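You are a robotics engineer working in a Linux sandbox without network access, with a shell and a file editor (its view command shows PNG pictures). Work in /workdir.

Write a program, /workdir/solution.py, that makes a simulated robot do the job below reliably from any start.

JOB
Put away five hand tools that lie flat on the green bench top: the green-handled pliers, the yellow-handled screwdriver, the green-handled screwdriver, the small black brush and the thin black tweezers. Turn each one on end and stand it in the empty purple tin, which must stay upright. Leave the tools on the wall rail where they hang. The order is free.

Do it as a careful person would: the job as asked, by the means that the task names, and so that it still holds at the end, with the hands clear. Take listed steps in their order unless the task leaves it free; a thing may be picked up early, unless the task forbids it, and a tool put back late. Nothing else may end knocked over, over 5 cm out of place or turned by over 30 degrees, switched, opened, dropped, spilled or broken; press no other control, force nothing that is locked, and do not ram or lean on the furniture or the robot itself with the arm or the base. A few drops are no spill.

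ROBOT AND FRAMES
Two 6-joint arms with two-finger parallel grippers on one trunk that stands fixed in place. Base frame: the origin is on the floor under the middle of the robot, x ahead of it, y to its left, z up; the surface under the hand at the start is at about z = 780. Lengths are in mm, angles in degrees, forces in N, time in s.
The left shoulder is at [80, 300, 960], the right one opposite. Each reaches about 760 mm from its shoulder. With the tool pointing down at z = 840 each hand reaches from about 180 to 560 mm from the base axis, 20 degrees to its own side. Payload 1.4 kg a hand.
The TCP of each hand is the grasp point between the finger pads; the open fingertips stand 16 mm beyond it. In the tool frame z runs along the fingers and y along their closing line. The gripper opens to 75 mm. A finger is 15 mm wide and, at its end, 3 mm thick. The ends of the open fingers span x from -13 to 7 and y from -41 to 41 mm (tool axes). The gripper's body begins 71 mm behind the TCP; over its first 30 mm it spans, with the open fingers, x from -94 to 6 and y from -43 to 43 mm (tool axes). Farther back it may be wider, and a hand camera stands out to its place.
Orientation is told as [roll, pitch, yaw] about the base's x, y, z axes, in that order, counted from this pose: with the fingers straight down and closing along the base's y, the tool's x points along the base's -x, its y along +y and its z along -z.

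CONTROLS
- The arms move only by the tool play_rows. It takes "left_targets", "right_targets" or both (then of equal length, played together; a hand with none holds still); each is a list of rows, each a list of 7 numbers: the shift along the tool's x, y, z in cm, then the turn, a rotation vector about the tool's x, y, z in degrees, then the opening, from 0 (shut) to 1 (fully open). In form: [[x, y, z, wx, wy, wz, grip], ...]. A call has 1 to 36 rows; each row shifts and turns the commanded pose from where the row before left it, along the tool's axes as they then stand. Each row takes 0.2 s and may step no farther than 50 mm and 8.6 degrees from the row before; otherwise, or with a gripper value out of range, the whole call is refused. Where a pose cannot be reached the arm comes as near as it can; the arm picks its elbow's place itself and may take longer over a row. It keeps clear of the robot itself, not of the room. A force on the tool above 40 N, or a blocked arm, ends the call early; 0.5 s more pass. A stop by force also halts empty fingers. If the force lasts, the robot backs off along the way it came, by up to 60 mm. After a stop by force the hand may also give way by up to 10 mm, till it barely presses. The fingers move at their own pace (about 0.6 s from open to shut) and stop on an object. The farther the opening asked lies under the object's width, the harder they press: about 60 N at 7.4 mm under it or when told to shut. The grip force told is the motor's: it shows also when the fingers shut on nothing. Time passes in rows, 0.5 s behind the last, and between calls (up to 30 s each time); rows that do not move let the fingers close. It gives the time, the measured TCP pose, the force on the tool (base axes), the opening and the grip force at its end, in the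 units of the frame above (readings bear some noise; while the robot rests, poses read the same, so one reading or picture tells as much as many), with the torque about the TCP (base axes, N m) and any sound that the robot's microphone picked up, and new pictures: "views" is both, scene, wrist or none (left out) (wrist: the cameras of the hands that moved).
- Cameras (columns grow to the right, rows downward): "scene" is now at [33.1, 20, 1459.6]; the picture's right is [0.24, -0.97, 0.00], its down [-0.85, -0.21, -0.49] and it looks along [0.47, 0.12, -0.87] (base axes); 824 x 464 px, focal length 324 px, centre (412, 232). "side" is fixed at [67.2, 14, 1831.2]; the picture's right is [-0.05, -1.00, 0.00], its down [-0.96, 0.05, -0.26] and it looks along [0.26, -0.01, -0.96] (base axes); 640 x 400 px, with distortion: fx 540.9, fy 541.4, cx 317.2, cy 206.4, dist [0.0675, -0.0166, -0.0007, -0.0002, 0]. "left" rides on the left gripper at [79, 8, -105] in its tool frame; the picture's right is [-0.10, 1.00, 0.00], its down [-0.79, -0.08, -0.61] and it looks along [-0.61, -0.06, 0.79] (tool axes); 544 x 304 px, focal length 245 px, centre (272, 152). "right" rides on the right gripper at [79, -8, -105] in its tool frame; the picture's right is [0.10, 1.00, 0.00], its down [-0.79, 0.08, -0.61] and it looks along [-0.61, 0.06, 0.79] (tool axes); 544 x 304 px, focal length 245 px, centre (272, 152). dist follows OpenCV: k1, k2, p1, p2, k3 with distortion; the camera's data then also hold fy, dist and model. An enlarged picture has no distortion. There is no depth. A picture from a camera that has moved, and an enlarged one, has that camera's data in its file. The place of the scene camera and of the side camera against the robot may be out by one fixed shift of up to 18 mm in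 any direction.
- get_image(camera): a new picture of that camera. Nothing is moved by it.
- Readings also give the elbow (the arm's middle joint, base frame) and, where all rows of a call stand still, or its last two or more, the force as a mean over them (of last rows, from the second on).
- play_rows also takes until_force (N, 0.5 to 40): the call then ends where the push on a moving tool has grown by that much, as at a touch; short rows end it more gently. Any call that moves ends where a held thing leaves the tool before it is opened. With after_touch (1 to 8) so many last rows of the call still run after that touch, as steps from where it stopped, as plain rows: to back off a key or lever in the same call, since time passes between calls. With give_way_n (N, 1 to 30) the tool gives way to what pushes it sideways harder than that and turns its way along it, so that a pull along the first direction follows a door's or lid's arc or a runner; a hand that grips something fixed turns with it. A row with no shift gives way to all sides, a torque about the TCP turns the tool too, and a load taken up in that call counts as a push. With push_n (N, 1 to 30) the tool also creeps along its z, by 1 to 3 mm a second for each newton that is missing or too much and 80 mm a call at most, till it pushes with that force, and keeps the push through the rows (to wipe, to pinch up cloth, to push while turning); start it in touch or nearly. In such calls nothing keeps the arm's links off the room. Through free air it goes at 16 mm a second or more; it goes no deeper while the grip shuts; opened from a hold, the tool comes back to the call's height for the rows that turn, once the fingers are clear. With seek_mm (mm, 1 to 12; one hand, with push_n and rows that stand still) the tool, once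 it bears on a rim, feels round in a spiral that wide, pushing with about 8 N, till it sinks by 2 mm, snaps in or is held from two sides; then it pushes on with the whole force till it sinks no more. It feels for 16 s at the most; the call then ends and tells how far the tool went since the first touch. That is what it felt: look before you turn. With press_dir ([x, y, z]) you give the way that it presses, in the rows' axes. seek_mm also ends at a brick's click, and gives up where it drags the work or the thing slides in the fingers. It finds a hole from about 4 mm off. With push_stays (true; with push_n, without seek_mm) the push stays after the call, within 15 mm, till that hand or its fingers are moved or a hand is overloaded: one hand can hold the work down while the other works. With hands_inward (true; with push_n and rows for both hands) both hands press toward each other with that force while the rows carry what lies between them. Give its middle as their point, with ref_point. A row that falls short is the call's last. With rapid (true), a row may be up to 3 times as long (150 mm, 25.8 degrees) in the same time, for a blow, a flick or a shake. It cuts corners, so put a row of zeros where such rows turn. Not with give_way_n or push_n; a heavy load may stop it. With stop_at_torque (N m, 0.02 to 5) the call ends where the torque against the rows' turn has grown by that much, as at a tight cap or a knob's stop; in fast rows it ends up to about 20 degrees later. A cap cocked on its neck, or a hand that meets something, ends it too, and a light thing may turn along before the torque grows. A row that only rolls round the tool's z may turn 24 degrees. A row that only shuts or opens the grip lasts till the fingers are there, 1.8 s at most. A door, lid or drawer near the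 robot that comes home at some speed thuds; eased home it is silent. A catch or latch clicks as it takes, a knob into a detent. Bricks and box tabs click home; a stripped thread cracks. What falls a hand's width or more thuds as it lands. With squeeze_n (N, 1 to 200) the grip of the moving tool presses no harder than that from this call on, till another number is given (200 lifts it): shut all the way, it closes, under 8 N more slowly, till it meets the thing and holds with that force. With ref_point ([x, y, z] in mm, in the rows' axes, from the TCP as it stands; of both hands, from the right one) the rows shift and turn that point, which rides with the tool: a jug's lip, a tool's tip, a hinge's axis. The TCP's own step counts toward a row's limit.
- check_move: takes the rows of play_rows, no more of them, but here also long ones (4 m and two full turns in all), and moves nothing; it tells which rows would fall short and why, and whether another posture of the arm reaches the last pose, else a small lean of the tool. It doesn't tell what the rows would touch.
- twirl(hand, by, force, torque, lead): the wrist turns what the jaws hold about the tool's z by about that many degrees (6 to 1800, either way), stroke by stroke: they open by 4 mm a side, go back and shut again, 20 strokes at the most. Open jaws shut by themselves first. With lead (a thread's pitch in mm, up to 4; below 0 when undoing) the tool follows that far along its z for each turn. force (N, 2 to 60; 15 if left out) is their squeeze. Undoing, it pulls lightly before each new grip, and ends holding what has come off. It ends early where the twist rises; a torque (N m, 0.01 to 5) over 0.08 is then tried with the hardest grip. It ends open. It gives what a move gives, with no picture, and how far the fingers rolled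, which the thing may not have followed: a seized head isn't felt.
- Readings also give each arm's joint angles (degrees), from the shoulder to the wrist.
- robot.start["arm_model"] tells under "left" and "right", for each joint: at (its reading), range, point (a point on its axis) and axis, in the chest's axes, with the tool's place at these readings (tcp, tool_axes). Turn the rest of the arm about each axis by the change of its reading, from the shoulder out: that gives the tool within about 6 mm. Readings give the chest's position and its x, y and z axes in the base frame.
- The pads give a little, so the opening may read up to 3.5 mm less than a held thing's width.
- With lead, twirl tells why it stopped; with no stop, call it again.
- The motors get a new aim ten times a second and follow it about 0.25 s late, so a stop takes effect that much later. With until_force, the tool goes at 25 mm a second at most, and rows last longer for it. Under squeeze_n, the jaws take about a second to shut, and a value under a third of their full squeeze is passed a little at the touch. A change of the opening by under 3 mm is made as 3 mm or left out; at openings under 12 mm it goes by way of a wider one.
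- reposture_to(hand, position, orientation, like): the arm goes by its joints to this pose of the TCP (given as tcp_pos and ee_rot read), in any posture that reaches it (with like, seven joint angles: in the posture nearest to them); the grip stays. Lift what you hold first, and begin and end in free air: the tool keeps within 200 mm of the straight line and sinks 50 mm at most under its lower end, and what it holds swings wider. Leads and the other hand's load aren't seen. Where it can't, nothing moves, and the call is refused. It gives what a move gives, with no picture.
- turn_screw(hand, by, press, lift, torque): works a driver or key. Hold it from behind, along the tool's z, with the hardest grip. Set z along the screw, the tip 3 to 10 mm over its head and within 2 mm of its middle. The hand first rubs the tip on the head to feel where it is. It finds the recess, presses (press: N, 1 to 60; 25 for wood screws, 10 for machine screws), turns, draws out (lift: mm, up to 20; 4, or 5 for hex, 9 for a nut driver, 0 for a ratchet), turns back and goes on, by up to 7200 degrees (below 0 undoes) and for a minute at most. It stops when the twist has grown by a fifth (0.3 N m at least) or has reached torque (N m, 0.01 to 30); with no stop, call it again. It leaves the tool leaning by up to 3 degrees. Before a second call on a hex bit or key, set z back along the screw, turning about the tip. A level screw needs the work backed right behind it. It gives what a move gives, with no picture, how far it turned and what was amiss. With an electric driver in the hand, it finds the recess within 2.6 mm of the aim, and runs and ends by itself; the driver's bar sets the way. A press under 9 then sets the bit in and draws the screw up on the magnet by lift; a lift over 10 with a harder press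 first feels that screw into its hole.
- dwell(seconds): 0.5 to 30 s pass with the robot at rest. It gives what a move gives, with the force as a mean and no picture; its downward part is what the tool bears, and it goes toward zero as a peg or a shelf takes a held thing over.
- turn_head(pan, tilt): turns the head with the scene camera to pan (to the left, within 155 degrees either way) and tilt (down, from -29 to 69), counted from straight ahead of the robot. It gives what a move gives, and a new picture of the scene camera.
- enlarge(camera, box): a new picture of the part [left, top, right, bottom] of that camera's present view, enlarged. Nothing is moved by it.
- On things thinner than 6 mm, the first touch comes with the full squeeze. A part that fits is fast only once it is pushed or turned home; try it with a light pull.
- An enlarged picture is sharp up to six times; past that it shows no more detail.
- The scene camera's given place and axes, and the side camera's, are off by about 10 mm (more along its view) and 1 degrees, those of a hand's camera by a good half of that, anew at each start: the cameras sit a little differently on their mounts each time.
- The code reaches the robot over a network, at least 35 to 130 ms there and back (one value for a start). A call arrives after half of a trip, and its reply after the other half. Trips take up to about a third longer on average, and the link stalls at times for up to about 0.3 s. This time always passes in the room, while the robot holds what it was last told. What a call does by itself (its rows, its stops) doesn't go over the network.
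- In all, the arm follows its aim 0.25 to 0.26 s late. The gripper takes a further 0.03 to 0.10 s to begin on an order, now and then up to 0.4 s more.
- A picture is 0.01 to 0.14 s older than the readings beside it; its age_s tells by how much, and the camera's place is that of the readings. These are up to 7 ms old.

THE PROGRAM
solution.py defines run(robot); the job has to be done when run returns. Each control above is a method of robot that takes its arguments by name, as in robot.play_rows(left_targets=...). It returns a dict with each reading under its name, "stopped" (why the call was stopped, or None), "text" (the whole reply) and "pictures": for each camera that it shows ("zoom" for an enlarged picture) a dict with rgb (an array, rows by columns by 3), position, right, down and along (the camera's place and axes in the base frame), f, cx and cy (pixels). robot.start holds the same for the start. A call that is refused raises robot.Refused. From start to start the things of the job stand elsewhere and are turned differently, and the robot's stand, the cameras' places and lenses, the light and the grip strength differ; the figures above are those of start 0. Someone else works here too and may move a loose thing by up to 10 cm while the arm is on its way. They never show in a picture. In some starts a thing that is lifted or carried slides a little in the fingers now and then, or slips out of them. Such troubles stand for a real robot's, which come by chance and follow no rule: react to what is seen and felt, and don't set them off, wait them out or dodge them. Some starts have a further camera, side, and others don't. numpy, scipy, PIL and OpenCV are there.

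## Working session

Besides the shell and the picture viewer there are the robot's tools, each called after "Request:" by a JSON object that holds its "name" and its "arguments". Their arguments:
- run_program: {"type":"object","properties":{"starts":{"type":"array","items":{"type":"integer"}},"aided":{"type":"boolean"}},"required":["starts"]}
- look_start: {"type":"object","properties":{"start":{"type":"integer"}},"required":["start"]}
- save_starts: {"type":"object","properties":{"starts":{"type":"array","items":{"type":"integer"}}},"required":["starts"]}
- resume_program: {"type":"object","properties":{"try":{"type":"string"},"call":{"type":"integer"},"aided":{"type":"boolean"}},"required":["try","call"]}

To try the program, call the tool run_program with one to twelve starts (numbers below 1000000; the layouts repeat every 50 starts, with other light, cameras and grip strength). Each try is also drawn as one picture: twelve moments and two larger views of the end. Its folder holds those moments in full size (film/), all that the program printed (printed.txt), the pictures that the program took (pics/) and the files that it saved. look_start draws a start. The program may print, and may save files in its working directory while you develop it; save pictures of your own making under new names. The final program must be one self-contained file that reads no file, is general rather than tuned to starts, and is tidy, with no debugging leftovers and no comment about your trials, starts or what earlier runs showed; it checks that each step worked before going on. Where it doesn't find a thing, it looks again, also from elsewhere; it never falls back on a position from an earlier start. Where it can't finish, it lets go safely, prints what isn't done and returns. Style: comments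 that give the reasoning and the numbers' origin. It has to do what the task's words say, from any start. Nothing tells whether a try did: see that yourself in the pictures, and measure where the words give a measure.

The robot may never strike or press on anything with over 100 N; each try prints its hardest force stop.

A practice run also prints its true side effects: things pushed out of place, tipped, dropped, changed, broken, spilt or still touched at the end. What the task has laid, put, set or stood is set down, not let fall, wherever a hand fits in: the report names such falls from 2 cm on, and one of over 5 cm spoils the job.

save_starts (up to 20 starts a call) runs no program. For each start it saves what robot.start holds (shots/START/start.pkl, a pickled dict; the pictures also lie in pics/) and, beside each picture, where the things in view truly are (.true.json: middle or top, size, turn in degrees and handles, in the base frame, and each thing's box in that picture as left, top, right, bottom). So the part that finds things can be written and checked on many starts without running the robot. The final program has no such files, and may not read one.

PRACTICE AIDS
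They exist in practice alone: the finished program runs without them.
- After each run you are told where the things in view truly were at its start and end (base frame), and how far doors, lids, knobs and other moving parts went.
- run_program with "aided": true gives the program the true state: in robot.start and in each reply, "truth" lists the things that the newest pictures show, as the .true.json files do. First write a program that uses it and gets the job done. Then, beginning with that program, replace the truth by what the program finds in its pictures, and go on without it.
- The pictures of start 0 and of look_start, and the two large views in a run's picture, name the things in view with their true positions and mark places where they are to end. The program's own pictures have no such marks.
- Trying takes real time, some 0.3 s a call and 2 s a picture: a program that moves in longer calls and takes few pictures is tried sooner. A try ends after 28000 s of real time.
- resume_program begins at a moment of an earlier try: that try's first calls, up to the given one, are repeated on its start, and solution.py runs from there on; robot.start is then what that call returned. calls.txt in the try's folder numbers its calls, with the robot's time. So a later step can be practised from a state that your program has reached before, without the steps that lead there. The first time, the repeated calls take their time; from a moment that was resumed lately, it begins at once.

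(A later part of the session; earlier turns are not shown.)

Request:
{"name": "run_program", "arguments": {"starts": [4], "aided": true}}

```text
start 4: the program ran to its end; ended at 50 s after 47 calls; force stops 0; side effects: none; picture: runs/012_start4/film.png
truly, at the start (base frame, mm): flat pliers middle [392.0, -287.0, 785.0], turned -180.0 degrees; tool tin middle [433.0, -118.0, 837.0], turned -48.0 degrees; anti-static brush middle [251.0, -27.0, 786.0], turned 116.0 degrees; cross-head screwdriver middle [350.0, -124.0, 789.0], turned -180.0 degrees; cross-head screwdriver middle [330.0, -304.0, 789.0], turned -180.0 degrees; tweezers middle [573.0, 222.0, 784.0], turned -18.0 degrees; splicer battery middle [480.0, 300.0, 826.0], turned -90.0 degrees; flat pliers moving half middle [363.0, -298.0, 785.0], turned to 0.0 degrees (shut 0.0, open 25.0); supply board middle [330.0, 250.0, 789.0], turned -100.0 degrees; cooling fan module middle [380.0, 425.0, 794.0], turned -150.0 degrees; cooling fan rotor middle [390.0, 430.0, 796.0], turned to -0.0 degrees (shut 0.0, open 360.0); hot air hose middle [472.0, -410.0, 795.0]; label tape middle [530.0, -370.0, 789.0], turned 180.0 degrees; hot air wand middle [585.0, -252.0, 834.0], turned 20.0 degrees; foam swab middle [414.0, 148.0, 784.0], turned -80.0 degrees; wand stand middle [578.0, -254.0, 812.0], turned 20.0 degrees
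truly, at the end (base frame, mm): flat pliers middle [392.0, -287.0, 785.0], turned -180.0 degrees; tool tin middle [433.0, -118.0, 837.0], turned -48.0 degrees; anti-static brush middle [251.0, -27.0, 786.0], turned 116.0 degrees; cross-head screwdriver middle [350.0, -124.0, 789.0], turned -180.0 degrees; cross-head screwdriver middle [330.0, -304.0, 789.0], turned -180.0 degrees; tweezers middle [573.0, 222.0, 784.0], turned -18.0 degrees; flat pliers moving half middle [363.0, -298.0, 785.0], turned to 0.0 degrees (shut 0.0, open 25.0); hot air hose middle [472.0, -410.0, 795.0]; label tape middle [530.0, -370.0, 789.0], turned 180.0 degrees; hot air wand middle [585.0, -252.0, 834.0], turned 20.0 degrees; wand stand middle [578.0, -254.0, 812.0], turned 20.0 degrees; splicer battery middle [480.0, 300.0, 826.0], turned -90.0 degrees; hot air station power switch middle [591.0, -468.0, 816.0], turned to -7.0 degrees (shut -7.0, open 7.0); stepper motor middle [529.0, -97.0, 794.0], turned -100.0 degrees; supply board middle [330.0, 250.0, 789.0], turned -100.0 degrees; foam swab middle [414.0, 148.0, 784.0], turned -80.0 degrees
truly, parts that move: flat pliers moving half turns from 0 (shut) to 25 (open) degrees: 0 at the start, 0 to 0 on the way, 0 at the end; cooling fan rotor turns from 0 (shut) to 360 (open) degrees: -0 at the start, -0 to -0 on the way, -0 at the end; hot air station power switch turns from -7 (shut) to 7 (open) degrees: -7 at the start, -7 to -7 on the way, -7 at the end; tweezers sprung leg turns from 0 (shut) to 4 (open) degrees: -0 at the start, -0 to -0 on the way, -0 at the end
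took 1.4 dq [0. 0. 0. 0. 0. 0.] (array([0. , 0.1]), np.float64(0.1)) (array([-0. ,  0.1]), np.float64(0.1)) (array([-0. ,  0.1]), np.float64(0.1))
took 3.6 dq [0. 0. 0. 0. 0. 0.] (array([0.1, 0.1]), np.float64(0.1)) (array([0.1, 0.1]), np.float64(0.0)) (array([0.1, 0.1]), np.float64(0.0))
took 6.9 dq [0.1 0.  0.  0.  0.  0. ] (array([ 0., -0.]), np.float64(0.0)) (array([ 0. , -0.1]), np.float64(0.1)) (array([ 0., -0.]), np.float64(0.1))
took 3.4 dq [ 0.   0.  -0.1  0.   0.   0. ] (array([ 0.1, -0.3]), np.float64(0.1)) (array([ 0.1, -0.2]), np.float64(0.1)) (array([ 0.1, -0.2]), np.float64(0.1))
took 3.9 dq [0. 0. 0. 0. 0. 0.] (array([-0., -0.]), np.float64(0.1)) (array([-0.,  0.]), np.float64(0.1)) (array([-0., -0.]), np.float64(0.1))
took 2.2 dq [ 0.   0.9 -1.9  1.2  0.   0. ] (array([-13.7, -34.1]), np.float64(0.9)) (array([-11.4, -29.9]), np.float64(0.8)) (array([ -9.5, -26.2]), np.float64(0.1))
took 3.0 dq [ 0.   0.1 -0.9  0.1  0.   0. ] (array([-7.7, -0.2]), np.float64(4.5)) (array([135.9,  14.2]), np.float64(3.4)) (array([-14.2, -32.7]), np.float64(2.1))
```

```bash
cd /workdir; ls; cat build.sh; wc -l src/*.py; cat src/p1*.py
```

```text
__pycache__
build.sh
dev
pics
runs
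shots
solution.py
src
src_007
start0
v
#!/bin/sh
# ./build.sh        -> solution.py with development hooks ; ./build.sh final -> without
cd /workdir; if [ "$1" = final ]; then cat src/p*.py > solution.py; else cat src/p*.py dev/debug.py $1 > solution.py; fi
python3 -m py_compile solution.py && python3 -m pyflakes solution.py 2>/dev/null; wc -l solution.py
  264 src/p1_base.py
  199 src/p2_calib.py
  230 src/p3_things.py
  259 src/p4_plan.py
  143 src/p5_arm.py
  358 src/p6_job.py
 1453 total
"""Stand five hand tools in the purple tin.

The arms' readings are out by millimetres and degrees, so the program first
matches the hand cameras against the head camera's map of the bench and fits a
model of those errors.  Then, tool by tool, it finds the tool, takes it near
one end, turns it upright, looks how it hangs in the fingers, lowers it to the
floor of the tin and lets it lean on the far rim, so that the near side stays
free for the next one.  Lengths are in mm, angles in degrees, forces in N.
"""
import itertools
from functools import cache, cached_property

import cv2
import numpy as np
from scipy import ndimage
from scipy.spatial.transform import Rotation

BENCH = 780.0                       # height of the bench top, as the job gives it
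NEAR, FAR, SIDE = 160, 800, 480     # the part of the bench that the hands can get at
TIN_RADIUS, TIN_BORE = 40.0, 36.0   # the tin's outside and inside, measured in pictures
RIM, FLOOR = BENCH + 115, BENCH + 3
X, Y, Z = np.eye(3)
DOWNWARD = np.diag([-1.0, 1.0, -1.0])   # tool axes at roll = pitch = yaw = 0


class Trouble(Exception):
    """A step did not work; the caller looks again and tries anew."""


class Stuck(Exception):
    """Nothing more can be tried."""


# ---------------------------------------------------------------- geometry

def unit(v):
    return v / np.linalg.norm(v)


def turn(vector):
    """Rotation matrix of a rotation vector in degrees."""
    return cv2.Rodrigues(np.radians(np.asarray(vector, float)))[0]


def rotation_vector(matrix):
    return np.degrees(cv2.Rodrigues(np.ascontiguousarray(matrix))[0].ravel())


def cross(u, v):
    return np.array([u[1] * v[2] - u[2] * v[1], u[2] * v[0] - u[0] * v[2], u[0] * v[1] - u[1] * v[0]])


def angle_about(axis, u, v):
    """The turn about a unit axis that takes u towards v."""
    return np.degrees(np.arctan2(axis @ cross(u, v), u @ v - (axis @ u) * (axis @ v)))


def frame(axes=np.eye(3), origin=(0, 0, 0)):
    pose = np.eye(4)
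    pose[:3, :3], pose[:3, 3] = axes, origin
    return pose


def nudge(x):
    """Pose of a shift x[:3] and a rotation vector x[3:]."""
    return frame(turn(x[3:]), x[:3])


def shifted(pose, by):
    return frame(pose[:3, :3], pose[:3, 3] + by)


def carry(pose, points):
    return np.asarray(points, float) @ pose[:3, :3].T + pose[:3, 3]


def disc(radius):
    return cv2.getStructuringElement(cv2.MORPH_ELLIPSE, (2 * radius + 1,) * 2)


def grow(mask, radius):
    """Dilates a mask, or erodes it for a radius below zero."""
    change = cv2.dilate if radius > 0 else cv2.erode
    return change(mask.astype(np.uint8), disc(abs(radius))) > 0


def blur(image, sigma):
    return cv2.GaussianBlur(image.astype(np.float32), (0, 0), sigma)


def climb(score, x, steps, halvings=4):
    """Pattern search for the top of score; rows of steps are the directions."""
    x, steps = np.array(x, float), np.array(steps, float)
    best = score(x)
    for _ in range(halvings):
        for _ in range(12):
            before = best
            for step in (*steps, *-steps):
                trial = score(x + step)
                if trial > best:
                    best, x = trial, x + step
            if best == before:
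                break
        steps = steps / 2
    return x, best


# ---------------------------------------------------------------- the arm's joints

class Chain:
    """Kinematics of one arm, from the axes that robot.start tells."""

    def __init__(self, start, side):
        model = start["arm_model"][side]
        chest = frame(np.array(start["chest axes"]).T, start["chest position"])
        self.real = [i for i, (low, high) in enumerate(model["range"]) if high > low]
        self.zero = np.array(model["at"])[self.real]
        self.low, self.high = np.array(model["range"])[self.real].T
        self.points = carry(chest, model["point"])[self.real]
        self.axes = np.array([unit(chest[:3, :3] @ model["axis"][i]) for i in self.real])
        self.home = chest @ frame(turn(rotation_vector(np.array(model["tool_axes"]).T)), model["tcp"])
        # The last degrees to a straight elbow add no reach, and rows fall short there.
        upper, fore = np.diff(self.points[1:4], axis=0)
        self.low[2] = self.zero[2] - angle_about(self.axes[2], upper, fore) + 10
        # The last two axes meet at right angles; that point is the wrist.
        self.wrist = self.points[4] + self.axes[4] * (self.axes[4] @ (self.points[5] - self.points[4]))

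    def links(self, q):
        """How far each link is carried from its place at the start."""
        moves, move = [], np.eye(4)
        for point, axis, angle in zip(self.points, self.axes, q - self.zero):
            rotation = turn(axis * angle)
            move = move @ frame(rotation, point - rotation @ point)
            moves.append(move)
        return moves

    def forward(self, q):
        return self.links(q)[-1] @ self.home

    def skeleton(self, q):
        """Shoulder, elbow, the forearm's end and the two ends of the wrist's motor."""
        moves = self.links(q)
        return np.vstack([carry(moves[i], self.points[i]) for i in (1, 2, 3)]
                         + [carry(moves[3], self.wrist + np.outer((-50, 50), self.axes[4]))])

    def inverse(self, pose):
        """Joint angles for a pose, elbow up, or None if it is too far away.

        The wrist lies in the plane of the three parallel axes, which gives the
        base joint; the roll axis then gives the wrist's yaw and pitch, and what
        is left is a triangle of upper arm and forearm."""
        base, pitch, yaw, roll = self.axes[[0, 1, 4, 5]]
        foot, shoulder, elbow, knuckle = self.points[:4]
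        move = pose @ np.linalg.inv(self.home)
        wrist = carry(move, self.wrist)
        swing = angle_about(base, self.wrist - foot, wrist - foot)
        back = turn(-swing * base)
        wrist, rest = foot + back @ (wrist - foot), back @ move[:3, :3]
        aim, level = rest @ roll, unit(roll - pitch * (roll @ pitch))
        across = np.clip(aim @ pitch, -1, 1)
        yawed = across * pitch + np.sqrt(1 - across ** 2) * level
        sway, tilt = angle_about(yaw, roll, yawed), angle_about(pitch, yawed, aim)
        spin = angle_about(roll, yaw, turn(-sway * yaw) @ turn(-tilt * pitch) @ rest @ yaw)
        reach = wrist - turn(tilt * pitch) @ (self.wrist - knuckle) - shoulder
        upper, fore = elbow - shoulder, knuckle - elbow
        cosine = (reach @ reach - upper @ upper - fore @ fore) / (2 * np.sqrt((upper @ upper) * (fore @ fore)))
        if abs(cosine) >= 1:
            return None
        bent = angle_about(pitch, upper, fore)
        bend = np.copysign(np.degrees(np.arccos(cosine)), bent) - bent
        lift = angle_about(pitch, upper + turn(bend * pitch) @ fore, reach)
        return self.zero + [swing, lift, bend, (tilt - lift - bend + 180) % 360 - 180, sway, spin]

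    def loads(self, q):
        """The hand's weight on each joint, as a lever in metres."""
        moves = self.links(q)
        weight = carry(moves[-1] @ self.home, (-40, 0, -90))    # middle of the gripper's body
        return np.array([cross(weight - carry(m, p), -Z) @ (m[:3, :3] @ a)
                         for m, p, a in zip(moves, self.points, self.axes)]) / 1000


# ---------------------------------------------------------------- pictures

class View:
    """One picture with its camera.  pose is the best known place of that camera."""

    def __init__(self, picture):
        self.rgb = picture["rgb"]
        # The given centre counts from the picture's corner, OpenCV from the first pixel's middle.
        self.lens = np.array([[picture["f"], 0, picture["cx"] - 0.5],
                              [0, picture.get("fy", picture["f"]), picture["cy"] - 0.5], [0, 0, 1]])
        if "dist" in picture:
            self.rgb = cv2.undistort(self.rgb, self.lens, np.array(picture["dist"], float))
        axes = np.column_stack([picture["right"], picture["down"], picture["along"]])
        self.read = self.pose = frame(turn(rotation_vector(axes)), picture["position"])
        self.shape = self.rgb.shape[:2]
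        self.open = np.ones(self.shape, bool)       # pixels that the robot itself does not hide

    def project(self, points, pose=None):
        pose = self.pose if pose is None else pose
        rays = (np.asarray(points, float) - pose[:3, 3]) @ pose[:3, :3] @ self.lens.T
        return rays[..., :2] / np.maximum(rays[..., 2:], 1.0)

    def on_bench(self, pixels, pose=None):
        pose = self.pose if pose is None else pose
        rays = np.column_stack([pixels, np.ones(len(pixels))]) @ np.linalg.inv(self.lens).T @ pose[:3, :3].T
        return pose[:3, 3] + rays * ((BENCH - pose[2, 3]) / rays[:, 2])[:, None]

    def plan(self, image, height=BENCH, cell=1):
        """An image of this camera laid on a level plane; rows run along x, columns along y."""
        corner = np.array([NEAR, -SIDE, height]) - self.pose[:3, 3]
        warp = self.lens @ self.pose[:3, :3].T @ np.column_stack([cell * Y, cell * X, corner])
        rows, columns = (FAR - NEAR) // cell, 2 * SIDE // cell
        laid = cv2.warpPerspective(image.astype(np.float32), warp, (columns, rows),
                                   flags=cv2.INTER_LINEAR | cv2.WARP_INVERSE_MAP)
        laid[np.add.outer(warp[2, 1] * np.arange(rows), warp[2, 0] * np.arange(columns)) < 1 - warp[2, 2]] = 0
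        return laid

    def sample(self, mask, points):
        """A mask's values behind points; False outside the picture."""
        u, v = np.rint(self.project(points)).astype(int).T
        inside = (u >= 0) & (v >= 0) & (u < self.shape[1]) & (v < self.shape[0])
        return inside & mask[v * inside, u * inside]

    def draw(self, solids):
        """Mask of convex solids, each given by its corners."""
        mask = np.zeros(self.shape, np.uint8)
        for corners in solids:
            cv2.fillConvexPoly(mask, cv2.convexHull(np.rint(self.project(corners)).astype(np.int32)), 1)
        return mask > 0

    @cached_property
    def colours(self):
        """Masks of colour classes.

        In logarithms of colour ratios the bench lies on a line, blue = 0.3 red,
        whatever the glare and shade; the green grips lie 0.3 off it.  Tint and
        brightness are counted from the bench's own, which takes out the cast."""
        log = np.log(blur(self.rgb, 0.7) + 6)
        light, red, blue = log[..., 1], log[..., 0] - log[..., 1], log[..., 2] - log[..., 1]
        tint = blue - 0.3 * red
        mat = (red < -0.45) & (light > 4) & (tint > -0.25)
        if mat.sum() > 200:
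            tint, light = tint - np.median(tint[mat]), light - np.median(light[mat])
        else:
            light = light - np.log(130)
        # The tweezers' leaves are thinner than the blur, so narrow dark valleys count as black too.
        black = (light < -0.85) | (cv2.morphologyEx(light, cv2.MORPH_BLACKHAT, disc(2)) > 0.4)
        greenish = (red < -0.3) & ~black
        grip = greenish & (tint < -0.14)
        yellow = ~greenish & (blue < np.interp(light, (-0.8, -0.7, -0.1), (-9, -1.3, -0.5)))     # brown is dim and pale
        purple = (red > 0.12) & (blue > 0.3)
        grey = ~(greenish | yellow | purple)
        dark = grey & (light < -0.35)
        return {"bench": greenish & ~grip, "green": grip, "yellow": yellow, "purple": purple, "grey": grey,
                "dark": dark, "dull": grey & (light < 0), "white": grey & (light > 0.15),
                "inlaid green": grip | dark, "inlaid yellow": yellow | dark}

    @cached_property
    def bare(self):
        """Bench, with the stains, crumbs and seams on it: marks under 7 mm are nothing to bump into."""
        distance = (self.pose[2, 3] - BENCH) / max(0.7, -self.pose[2, 2])
        radius = max(1, round(3.2 * self.lens[0, 0] / distance))
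        return grow(grow(self.colours["bench"], radius), -radius)
```

```bash
cd /workdir; cat src/p5*.py
```

```text
# ---------------------------------------------------------------- moving an arm

# Postures, alike for both arms since their joints are mirrored.
PARKED = np.array([-50, 5, 75, 70, 90, 0.0])        # out to the side, clear of the head's sight
READY = np.array([10, 15, 75, 70, 90, 0.0])         # high over the bench
# Postures for calibrating: the hand camera sees the bench, and every joint goes through its working range.
SURVEY = np.array([[0, 22, 78, 72, 90, 0], [12, 38, 54, 74, 72, 95], [22, 30, 74, 68, 112, -100],
                   [45, 26, 74, 70, 90, 0], [60, 30, 76, 46, 140, -85], [32, 22, 88, 30, 70, 95]], float)
FRICTION = np.array([0.1, 0.7, 0.7, 0.3, 0.3, 0.2])     # how far each joint stops short of its aim


class Arm:
    """Rows move the commanded pose, not the measured one, so the arm keeps track of its own aim."""

    def __init__(self, robot, readings, calibration, side):
        self.robot, self.readings, self.calibration, self.side = robot, readings, calibration, side
        self.chain = calibration.chains[side]
        self.aim, self.slack, self.opening = self.q, np.zeros(6), 75

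    @property
    def q(self):
        return np.array(self.readings[f"{self.side}_joint angles"])[self.chain.real]

    @property
    def pose(self):
        return self.calibration.hand(self.side, self.q)

    @property
    def width(self):
        return self.readings[f"{self.side}_grip_width"]

    @property
    def holds(self):
        """Empty fingers read 0, the squeezed tweezers 1 mm."""
        return self.opening == 0 and self.width > 0.5

    def begin(self):
        """Lifts the hand to a pose given outright, after which its aim is known."""
        goal = shifted(self.chain.forward(self.q), 90 * Z)
        angles = Rotation.from_matrix(goal[:3, :3] @ DOWNWARD).as_euler("xyz", degrees=True)
        self.readings.update(self.robot.reposture_to(hand=self.side, position=goal[:3, 3].tolist(), orientation=angles.tolist(),
                                                     like=self.readings[f"{self.side}_joint angles"]))
        self.aim = self.chain.inverse(goal)
        self.slack = self.aim - self.q

    def play(self, rows):
        """Gives the reason why the rows were stopped, or None."""
        rows = [[float(value) for value in row] for row in rows]
        for first in range(0, len(rows), 36):
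            reply = self.robot.play_rows(**{f"{self.side}_targets": rows[first:first + 36]})
            self.readings.update(reply)
            if reply["stopped"]:
                break
        # After a stop, or a row that fell short, the robot aims where the hand has got to.
        if reply["stopped"] or np.abs(self.aim - self.q).max() > 8:
            self.aim, self.slack = self.q, np.zeros(6)
        return reply["stopped"]

    def follow(self, path, pace=1.0, opening=None):
        """Goes through joint readings, at up to pace times 40 mm and 7 degrees a row."""
        aims = [self.aim]
        for step in np.diff([self.q, *path], axis=0):
            slack = np.where(np.abs(step) > 0.08, FRICTION * np.sign(step), self.slack)
            aims.append(aims[-1] + step + slack - self.slack)
            self.slack = slack
        aims = np.vstack([aims[0]] + [np.linspace(a, b, 2 + int(np.abs(b - a).max() / 3))[1:] for a, b in zip(aims, aims[1:])])

        def steps(joints):
            poses = [self.chain.forward(q) for q in joints]
            moves = [np.linalg.inv(a) @ b for a, b in zip(poses, poses[1:])]
            return np.array([[*move[:3, 3] / 10, *rotation_vector(move[:3, :3])] for move in moves])

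        sizes = np.linalg.norm(steps(aims).reshape(-1, 2, 3), axis=2) / (4 * pace, 7 * pace)
        progress = np.concatenate([[0], np.cumsum(sizes.max(axis=1) + 1e-6)])
        marks = np.linspace(0, progress[-1], 2 + int(progress[-1]))
        rows = steps(np.column_stack([np.interp(marks, progress, joint) for joint in aims.T]))
        opening = self.opening if opening is None else opening
        grips = np.linspace(self.opening, opening, len(rows) + 1)[1:] / 75
        self.aim, self.opening = aims[-1], opening
        return self.play([*np.column_stack([rows, grips]), [0] * 6 + [opening / 75]])

    def travel(self, path, pace=1.0):
        """A move through free air, which nothing should stop."""
        stopped = self.follow(path, pace)
        if stopped or np.abs(self.q - path[-1]).max() > 7:
            raise Trouble(f"the {self.side} arm did not get there: {stopped or 'out of reach'}")

    def joints(self, pose):
        q = None if pose is None else self.calibration.joints(self.side, pose, margin=2)
        if q is None:
            raise Trouble(f"a pose is out of the {self.side} arm's reach")
        return q

    def line(self, pose):
        """Joint path along which the hand goes straight to a pose."""
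        start = self.pose
        shift, spin = pose[:3, 3] - start[:3, 3], rotation_vector(pose[:3, :3] @ start[:3, :3].T)
        path = [self.calibration.joints(self.side, frame(turn(spin * t) @ start[:3, :3], start[:3, 3] + shift * t), margin=0)
                for t in np.linspace(0, 1, 2 + int(np.linalg.norm(shift) / 15))[1:-1]]
        return [q for q in path if q is not None] + [self.joints(pose)]

    def settle(self, pose, within=2.0):
        """Makes up for what the soft joints left over."""
        for _ in range(3):
            miss = np.linalg.inv(pose) @ self.pose
            if np.linalg.norm(miss[:3, 3]) < within and np.linalg.norm(rotation_vector(miss[:3, :3])) < within:
                break
            self.travel([self.joints(pose)])

    def creep(self, pose, press=0):
        """A short step down, aimed press mm too deep; gives how far the hand stays above the pose.

        A stop on force would trip on the joints' friction.  But the joints yield by 2 mm a newton,
        so a blocked step of 20 mm presses with some 10 N at most, and shows in the readings."""
        goal, owed = shifted(pose, -press * Z), np.zeros(6)
        for _ in range(2):
            stopped = self.follow(self.line(goal), pace=0.2)
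            if stopped:
                raise Trouble(f"the {self.side} hand was stopped on its way down: {stopped}")
            owed += self.joints(goal) - self.q
            short = self.pose[2, 3] - pose[2, 3]
            if short < 4:
                return short
            if short > 12:      # more than friction leaves over
                break
        self.follow([self.q - 0.7 * owed])      # eases off
        return short

    def set_opening(self, opening):
        self.opening = opening
        return self.play([[0] * 6 + [opening / 75]] * 2)

    def picture(self):
        """The hand camera's view, with the fingers masked."""
        view = View(self.robot.get_image(camera=self.side)["pictures"][self.side])
        self.calibration.mounts.setdefault(self.side, np.linalg.inv(self.chain.forward(self.q)) @ view.read)
        view.pose = self.calibration.mount(self.side)
        # Until the fingertips have been found, the camera's place on the hand is unsure by some 20 pixels.
        view.open = ~grow(view.draw(hand_solids(round(self.width))[:-2]), 5 if self.side in self.calibration.tips else 22)
        view.pose = self.pose @ view.pose
        return view
```

```bash
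cd /workdir; cat src/p6*.py
```

```text
# ---------------------------------------------------------------- the job

ATTEMPTS = 5
SURE = 0.7      # likeness from which a tool counts as found; hose, seam and boards stay under it


def box(xs, ys, zs=(BENCH,)):
    return np.array(list(itertools.product(xs, ys, zs)), float)


def tin_solid(tin, wider=0, higher=0):
    return np.vstack([circle(tin, TIN_RADIUS + wider, height) for height in (BENCH, RIM + higher)])


class Job:
    def __init__(self, robot):
        self.robot, self.calibration = robot, Calibration(robot.start)
        readings = dict(robot.start)
        self.arms = {side: Arm(robot, readings, self.calibration, side) for side in ("left", "right")}
        self.tools, self.stood, self.failures = make_tools(), [], []
        self.head = self.first = self.overview = self.clutter = self.height = self.front = self.tin = self.planner = None

    # ------------------------------------------------------------ looking

    def look(self, points):
        """An enlarged picture from the head that holds the points."""
        pixels = np.clip(self.head.project(points), 0, self.head.shape[::-1])
        corners = [int(value) for value in (*pixels.min(axis=0), *pixels.max(axis=0))]
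        view = View(self.robot.enlarge(camera="scene", box=corners)["pictures"]["zoom"])
        view.pose = self.calibration.head(view.read)
        return view

    def look_over(self):
        """Always the same part of the picture, so that pixels can be compared."""
        self.overview = self.look(box((200, 800), (-420, 420)))

    def look_past(self, arm, points):
        view = self.look(points)
        view.open = ~grow(view.draw(arm_solids(arm.chain, arm.q, arm.pose, round(arm.width))), round(view.lens[0, 0] / 120))
        return view

    def sweep(self, arm):
        """Pictures of the bench from an arm's survey postures, with their joint readings."""
        shots = []
        arm.travel([READY])
        for posture in SURVEY:
            arm.travel([posture])
            shots.append((arm.q, arm.picture()))
        arm.travel([READY, PARKED])
        return shots

    def survey(self):
        """Calibrates both arms and maps what stands on the bench."""
        for arm in self.arms.values():
            arm.begin()
            arm.travel([PARKED])
        self.head = View(self.robot.turn_head(pan=0, tilt=58)["pictures"]["scene"])
        tiles = [self.look(box(xs, ys)) for xs in ((170, 460), (440, 800)) for ys in ((-20, SIDE), (-SIDE, 20))]
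        self.calibration.chart(tiles)
        self.look_over()
        self.first = self.overview
        shots = {side: self.sweep(arm) for side, arm in self.arms.items()}
        for side in self.arms:
            if sum(self.calibration.learn(side, q, view, rough=True) for q, view in shots[side]) < 2:
                raise Trouble(f"the {side} hand's pictures do not match the head's")
            self.calibration.find_fingertips(side, [view for _, view in shots[side]])
        self.calibration.chart(tiles)
        views = list(tiles)
        for side in self.arms:
            for q, view in shots[side]:
                view.pose = self.calibration.hand(side, q) @ self.calibration.mount(side)
                views.append(view)
        self.height = heights([(view, view.bare & view.open) for view in views])
        self.first.pose = self.calibration.head(self.first.read)
        self.front = NEAR + np.argmax(self.first.plan(self.first.bare)[:, 200:-200].mean(axis=1) > 0.5)

    def find_tin(self):
        self.tin = search_tin(self.overview)
        if self.tin is None:
            for arm in self.arms.values():
                found = [tin for tin in (search_tin(view) for _, view in self.sweep(arm)) if tin is not None]
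                if len(found) > 1:
                    self.tin = np.median(found, axis=0)
                    return
            raise Trouble("no upright purple tin is to be seen")

    def find_tools(self):
        """Updates the places of all tools, also of those that should be in the tin by now.

        The plainest tools go first and are then masked: the brush's handle would pass for the tweezers."""
        view = self.overview
        view.open = ~view.draw([tin_solid(self.tin, 20 * bool(self.stood), 45 * bool(self.stood))])
        if self.clutter is not None:
            view.open &= ~self.clutter
        for tool in sorted(self.tools, key=lambda t: (t.plain, "dull" in t.colours, len(t.pieces) < 8)):
            place, likeness = (None, 0) if tool.place is None else settle_tool(tool, view, tool.place)
            if likeness < SURE + 0.1 and (tool not in self.stood[:-1] or len(self.stood) == len(self.tools)):
                place, likeness = search_tool(tool, view)
            tool.place = place if likeness > SURE else None
            if tool.place is not None:
                view.open &= ~grow(view.draw(tool.solids(tool.lying(*place))), 3)
                if tool in self.stood:
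                    self.stood.remove(tool)
        if self.clutter is None and all(tool.place is not None or tool in self.stood for tool in self.tools):
            self.clutter = ~view.colours["bench"] & view.open       # whatever else lies there is never a tool later on

    def find_from_hands(self, tool):
        """The head cannot see behind tall things, so the hands look from both sides."""
        for arm in self.arms.values():
            found = []
            for _, view in self.sweep(arm):
                others = [s for t in self.tools if t.place is not None for s in t.solids(t.lying(*t.place))]
                view.open &= ~grow(view.draw(others + [tin_solid(self.tin, 20, 45)]), 3)
                found.append(search_tool(tool, view))
            for (a, one), (b, other) in itertools.combinations(found, 2):
                if min(one, other) > SURE - 0.1 and np.hypot(*(a - b)[:2]) < 12:
                    tool.place = a if one > other else b
                    return
        raise Trouble(f"the {tool.name} cannot be found")

    def map_room(self, tool):
        """Plans with the bench as it is now, less the tool that is to be taken."""
        view = self.overview
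        target = grow(view.draw(tool.solids(tool.lying(*tool.place))), 4)
        self.height[np.hypot(CELL_X - self.tin[0], CELL_Y - self.tin[1]) < TIN_RADIUS + 10] = 0
        # What has come to a new place is known from the head alone, so it counts as tall as it could be.
        new = grow(grow(self.first.bare & ~view.bare & ~view.draw([tin_solid(self.tin, 25, 50)]), -2), 8)
        height = np.where(view.plan(new, BENCH, CELL) > 0.5, np.inf, self.height)
        height = np.minimum(height, heights([(view, view.bare | target)]))
        self.planner = Planner(self.calibration, Room(height, self.front, self.tin, bool(self.stood)), self.failures)

    # ------------------------------------------------------------ taking up and laying down

    def go(self, arm, q, grip=None):
        load = () if grip is None else carry(grip.held, grip.tool.spine)
        arm.travel(self.planner.route(arm.side, arm.q, q, round(arm.width), load), pace=1 if grip is None else 0.7)
        if grip is not None and not arm.holds:
            raise Trouble(f"the {grip.tool.name} slipped from the fingers")

    def go_upright(self, arm, hand, levels):
        """Straight up or down, through heights above a pose."""
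        arm.travel([arm.joints(self.planner.raised(arm.side, hand, level)) for level in levels], pace=0.4)

    def sight(self, arm, tool, learn):
        """Corrects the tool's place from the hand camera, whose errors are the fingers' own."""
        view = arm.picture()
        if learn and self.calibration.learn(arm.side, arm.q, view, rough=False):
            view.pose = arm.pose @ self.calibration.mount(arm.side)
        place, likeness = settle_tool(tool, view, tool.place, 6 if learn else 3, near=True)
        moved = np.hypot(*(place - tool.place)[:2]) > 25 or abs(place[2] - tool.place[2]) > 15
        if likeness < SURE - 0.2 or moved:
            raise Trouble(f"the {tool.name} is not where it was")
        tool.place = place

    def take(self, grip):
        arm, tool = self.arms[grip.side], grip.tool
        arm.travel([READY])
        hover = self.planner.raised(arm.side, grip.hand(tool.place), HOVER)
        self.go(arm, arm.joints(hover))
        self.sight(arm, tool, learn=True)
        arm.set_opening(grip.opening)
        self.go_upright(arm, grip.hand(tool.place), (HOVER - 10, 40, 22))
        self.sight(arm, tool, learn=False)
        hand = shifted(grip.hand(tool.place), Z * grip.sink)
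        arm.settle(self.planner.raised(arm.side, hand, 18))
        if arm.creep(hand, press=5) > 6:
            raise Trouble("the fingers did not get down to the bench")
        # Closing in two steps centres the tool gently, and gives a leaning hand time to sink.
        arm.follow([arm.joints(shifted(arm.pose, -Z * grip.sink))], pace=0.05, opening=max(grip.width + 6, 13))
        arm.set_opening(0)
        if not arm.holds or abs(arm.width - grip.width) > 6:
            raise Trouble(f"the fingers closed to {arm.width:.0f} mm on the {tool.name}")
        self.go_upright(arm, grip.hand(tool.place), (15, 30, 50, HOVER))

    def lay_down(self, grip, place):
        arm, hand = self.arms[grip.side], grip.hand(place)
        self.go(arm, arm.joints(self.planner.raised(arm.side, hand, HOVER)), grip)
        self.go_upright(arm, hand, (50, 35))
        # The fingers stay just off the bench, for a leaning finger goes down as it opens.
        if arm.creep(self.planner.raised(arm.side, hand, 20)) > 6 or arm.creep(shifted(hand, (2 + grip.sink) * Z)) > 10:
            raise Trouble(f"the {grip.tool.name} does not get down to the bench")
        arm.set_opening(grip.width + 12)
        grip.tool.place = np.array(place, float)
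        self.go_upright(arm, hand, (15, 30, 50, HOVER))

    # ------------------------------------------------------------ standing a tool in the tin

    def examine(self, arm, grip):
        """Measures how the tool hangs in the fingers; it may have swung or slid on the way."""
        tool, hand = grip.tool, arm.pose
        ends = carry(hand @ grip.held, [0 * X, tool.length * X])
        view = self.look_past(arm, np.vstack([end + box((-50, 50), (-50, 50), (0,)) for end in ends]))
        far = Outline(tool, view, hand @ grip.held, 90, before=self.overview)
        # The hand camera tells a skew from a slide, which the head cannot; but black is lost against the room.
        near = Outline(tool, arm.picture(), hand @ grip.held, 40) if {"green", "yellow"} & set(tool.colours) else None
        pad = frame(origin=PAD)

        def held(x):
            """x: the hand's own error; the tool's swing between the pads, its skew, and its slides."""
            return pad @ nudge((0, x[6], x[7], 0, x[3], x[4])) @ np.linalg.inv(pad) @ grip.held @ frame(origin=x[5] * X)

        def score(x):
            seen = far.score(shifted(hand @ held(x), x[:3])) + (near.score(hand @ held(x)) if near else 0)
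            return seen - 8 * np.sum((x / (3, 3, 3, 15, 4, 8, 1, 3)) ** 2)

        unit_steps = np.eye(8)
        start = max((swing * unit_steps[3] + slide * unit_steps[5] for swing in range(-44, 45, 2) for slide in (-14, 0, 14)), key=score)
        steps = [*(unit_steps * (3, 3, 3, 2, 2, 4, 1, 2))]
        steps += [3 * unit_steps[shift] + angle * unit_steps[spin] for shift in (0, 1) for spin in (3, 4) for angle in (-1.4, 1.4)]
        x, _ = climb(score, start, steps, 3)
        pose = shifted(hand @ held(x), x[:3])
        agree, disagree = far.tally(pose)
        if agree < max(100, disagree):
            raise Trouble(f"the {tool.name} is not seen in the hand")
        grip.held = np.linalg.inv(hand) @ pose

    def check_tin(self, arm):
        """Someone may have moved the tin; tells whether it is where the plan has it."""
        view = self.look_past(arm, tin_solid(self.tin, 110))
        tin = search_tin(view)
        if tin is None:
            if view.sample(view.open, circle(self.tin, TIN_RADIUS, RIM)).mean() < 0.6:
                return True         # the arm is in the way, and it was seen a moment ago
            raise Trouble("the tin is not to be seen")
        moved = np.linalg.norm(tin - self.tin)
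        self.tin = self.planner.room.tin = tin
        return moved < 8

    def lower(self, arm, grip, azimuth, lane):
        """Lowers the tool till it meets something; gives how far its foot then is above where it should get."""
        bottom = max(FLOOR - 3, self.planner.deepest(grip, azimuth, lane))
        mouth = self.planner.in_tin(grip, azimuth, lane, RIM + 12)
        arm.travel(arm.line(mouth), pace=0.4)
        arm.settle(mouth)
        for height in np.linspace(RIM + 12, bottom, 7)[1:]:
            short = arm.creep(self.planner.in_tin(grip, azimuth, lane, height))
            if short > 6:
                break
        return height + short - bottom

    def stand(self, grip):
        arm, tool = self.arms[grip.side], grip.tool
        self.go(arm, arm.joints(self.planner.showing(grip, self.planner.approach(grip)[1], self.overview)), grip)
        self.examine(arm, grip)
        self.check_tin(arm)
        for _ in range(3):
            cost, azimuth = self.planner.approach(grip)
            if cost == np.inf:
                raise Trouble(f"the {tool.name} hangs so that it cannot be put in")
            self.go(arm, arm.joints(self.planner.in_tin(grip, azimuth, tool.lane, RIM + 65)), grip)
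            if self.check_tin(arm):
                break
        else:
            raise Trouble("the tin keeps moving")
        # The room left beside the tool sets how far to the sides other lanes may be tried.
        aside = (TIN_BORE - tool.corners[:, 1].max()) / 3 + 4
        for shift in ((0, 0), (4, aside), (4, -aside), (12, 0)):
            lane = np.add(tool.lane, shift)
            if self.lower(arm, grip, azimuth, lane) < 14:
                break
            arm.travel(arm.line(self.planner.in_tin(grip, azimuth, lane, RIM + 25)), pace=0.4)
        else:
            raise Trouble(f"the {tool.name} does not go down to the tin's floor")
        arm.set_opening(grip.width + 16)
        self.stood.append(tool)
        tool.place, self.planner.room.stocked = None, True
        back = shifted(arm.pose, -50 * arm.pose[:3, 2] + 15 * Z)
        arm.travel(arm.line(back), pace=0.3)
        arm.travel(arm.line(shifted(back, 60 * Z)), pace=0.6)

    # ------------------------------------------------------------ the whole

    def let_go(self, grip, choice):
        """After a mishap: gets the hand free and high, and puts down what it may still hold."""
        arm, tool = self.arms[grip.side], grip.tool
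        foot = carry(arm.pose, grip.foot)
        over_tin = np.linalg.norm(foot[:2] - self.tin) < TIN_RADIUS + 10 and foot[2] < arm.pose[2, 3] - 60
        if arm.opening == 0 and arm.pose[2, 3] < BENCH + 30:
            arm.set_opening(grip.opening)
        elif arm.opening == 0 and over_tin and not arm.holds and tool not in self.stood:
            self.stood.append(tool)     # it slipped out over the tin; the next look tells if it lies outside
        rise = max(BENCH + 90 - arm.pose[2, 3], (RIM + 50 - foot[2]) * over_tin)
        if rise > 5:
            arm.follow(arm.line(self.planner.raised(arm.side, arm.pose, rise)), pace=0.4)
        if arm.holds:
            places = self.planner.free_places(tool)[choice::4]
            costs = [self.planner.grip_cost(grip, place, failures=()) + rank / 50 for rank, place in enumerate(places)]
            if min(costs, default=np.inf) == np.inf:
                raise Trouble(f"there is no room to lay the {tool.name} down")
            self.lay_down(grip, places[np.argmin(costs)])

    def withdraw(self, grip):
        """Brings the hand back to its side, empty."""
        arm = self.arms[grip.side]
        for attempt in range(4):
            try:
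                self.let_go(grip, attempt)
                if np.abs(arm.q - PARKED).max() > 10:
                    self.go(arm, READY)
                    arm.follow([PARKED], opening=75)
                return
            except Trouble as trouble:
                print(f"Backing off: {trouble}.")
        raise Stuck(f"the {arm.side} arm cannot be brought back")

    def put_away(self, tool):
        """One attempt: stands the tool in the tin, or else brings it to where that can be done."""
        if tool.place is None:
            self.find_from_hands(tool)
        self.map_room(tool)
        cost, grip = self.planner.standing_grip(tool, tool.place, tool.rolls)
        goal = None
        if cost > 5:
            fetch = self.planner.fetch(tool)
            if fetch[0] + 3 < cost:
                _, grip, goal = fetch
        if grip is None:
            raise Trouble(f"there is no room to get at the {tool.name}")
        try:
            self.take(grip)
            if goal is None:
                self.stand(grip)
            else:
                self.lay_down(grip, goal)
        except Trouble:
            self.failures.append(grip)
            raise
        finally:
            self.withdraw(grip)

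    def work(self):
        self.survey()
        attempts = dict.fromkeys(self.tools, 0)
        for _ in range(ATTEMPTS * len(self.tools) + 1):
            self.look_over()
            self.find_tin()
            self.find_tools()
            waiting = [tool for tool in self.tools if tool not in self.stood and attempts[tool] < ATTEMPTS]
            if not waiting:
                return
            attempts[waiting[0]] += 1
            try:
                self.put_away(waiting[0])
            except Trouble as trouble:
                print(f"Looking again: {trouble}.")


def run(robot):
    job = Job(robot)
    try:
        job.work()
    except (Trouble, Stuck, robot.Refused) as trouble:
        print(f"Stopped: {trouble}.")
    for tool in job.tools:
        if tool not in job.stood:
            print(f"Not done: {tool.name} not in the tin.")
```

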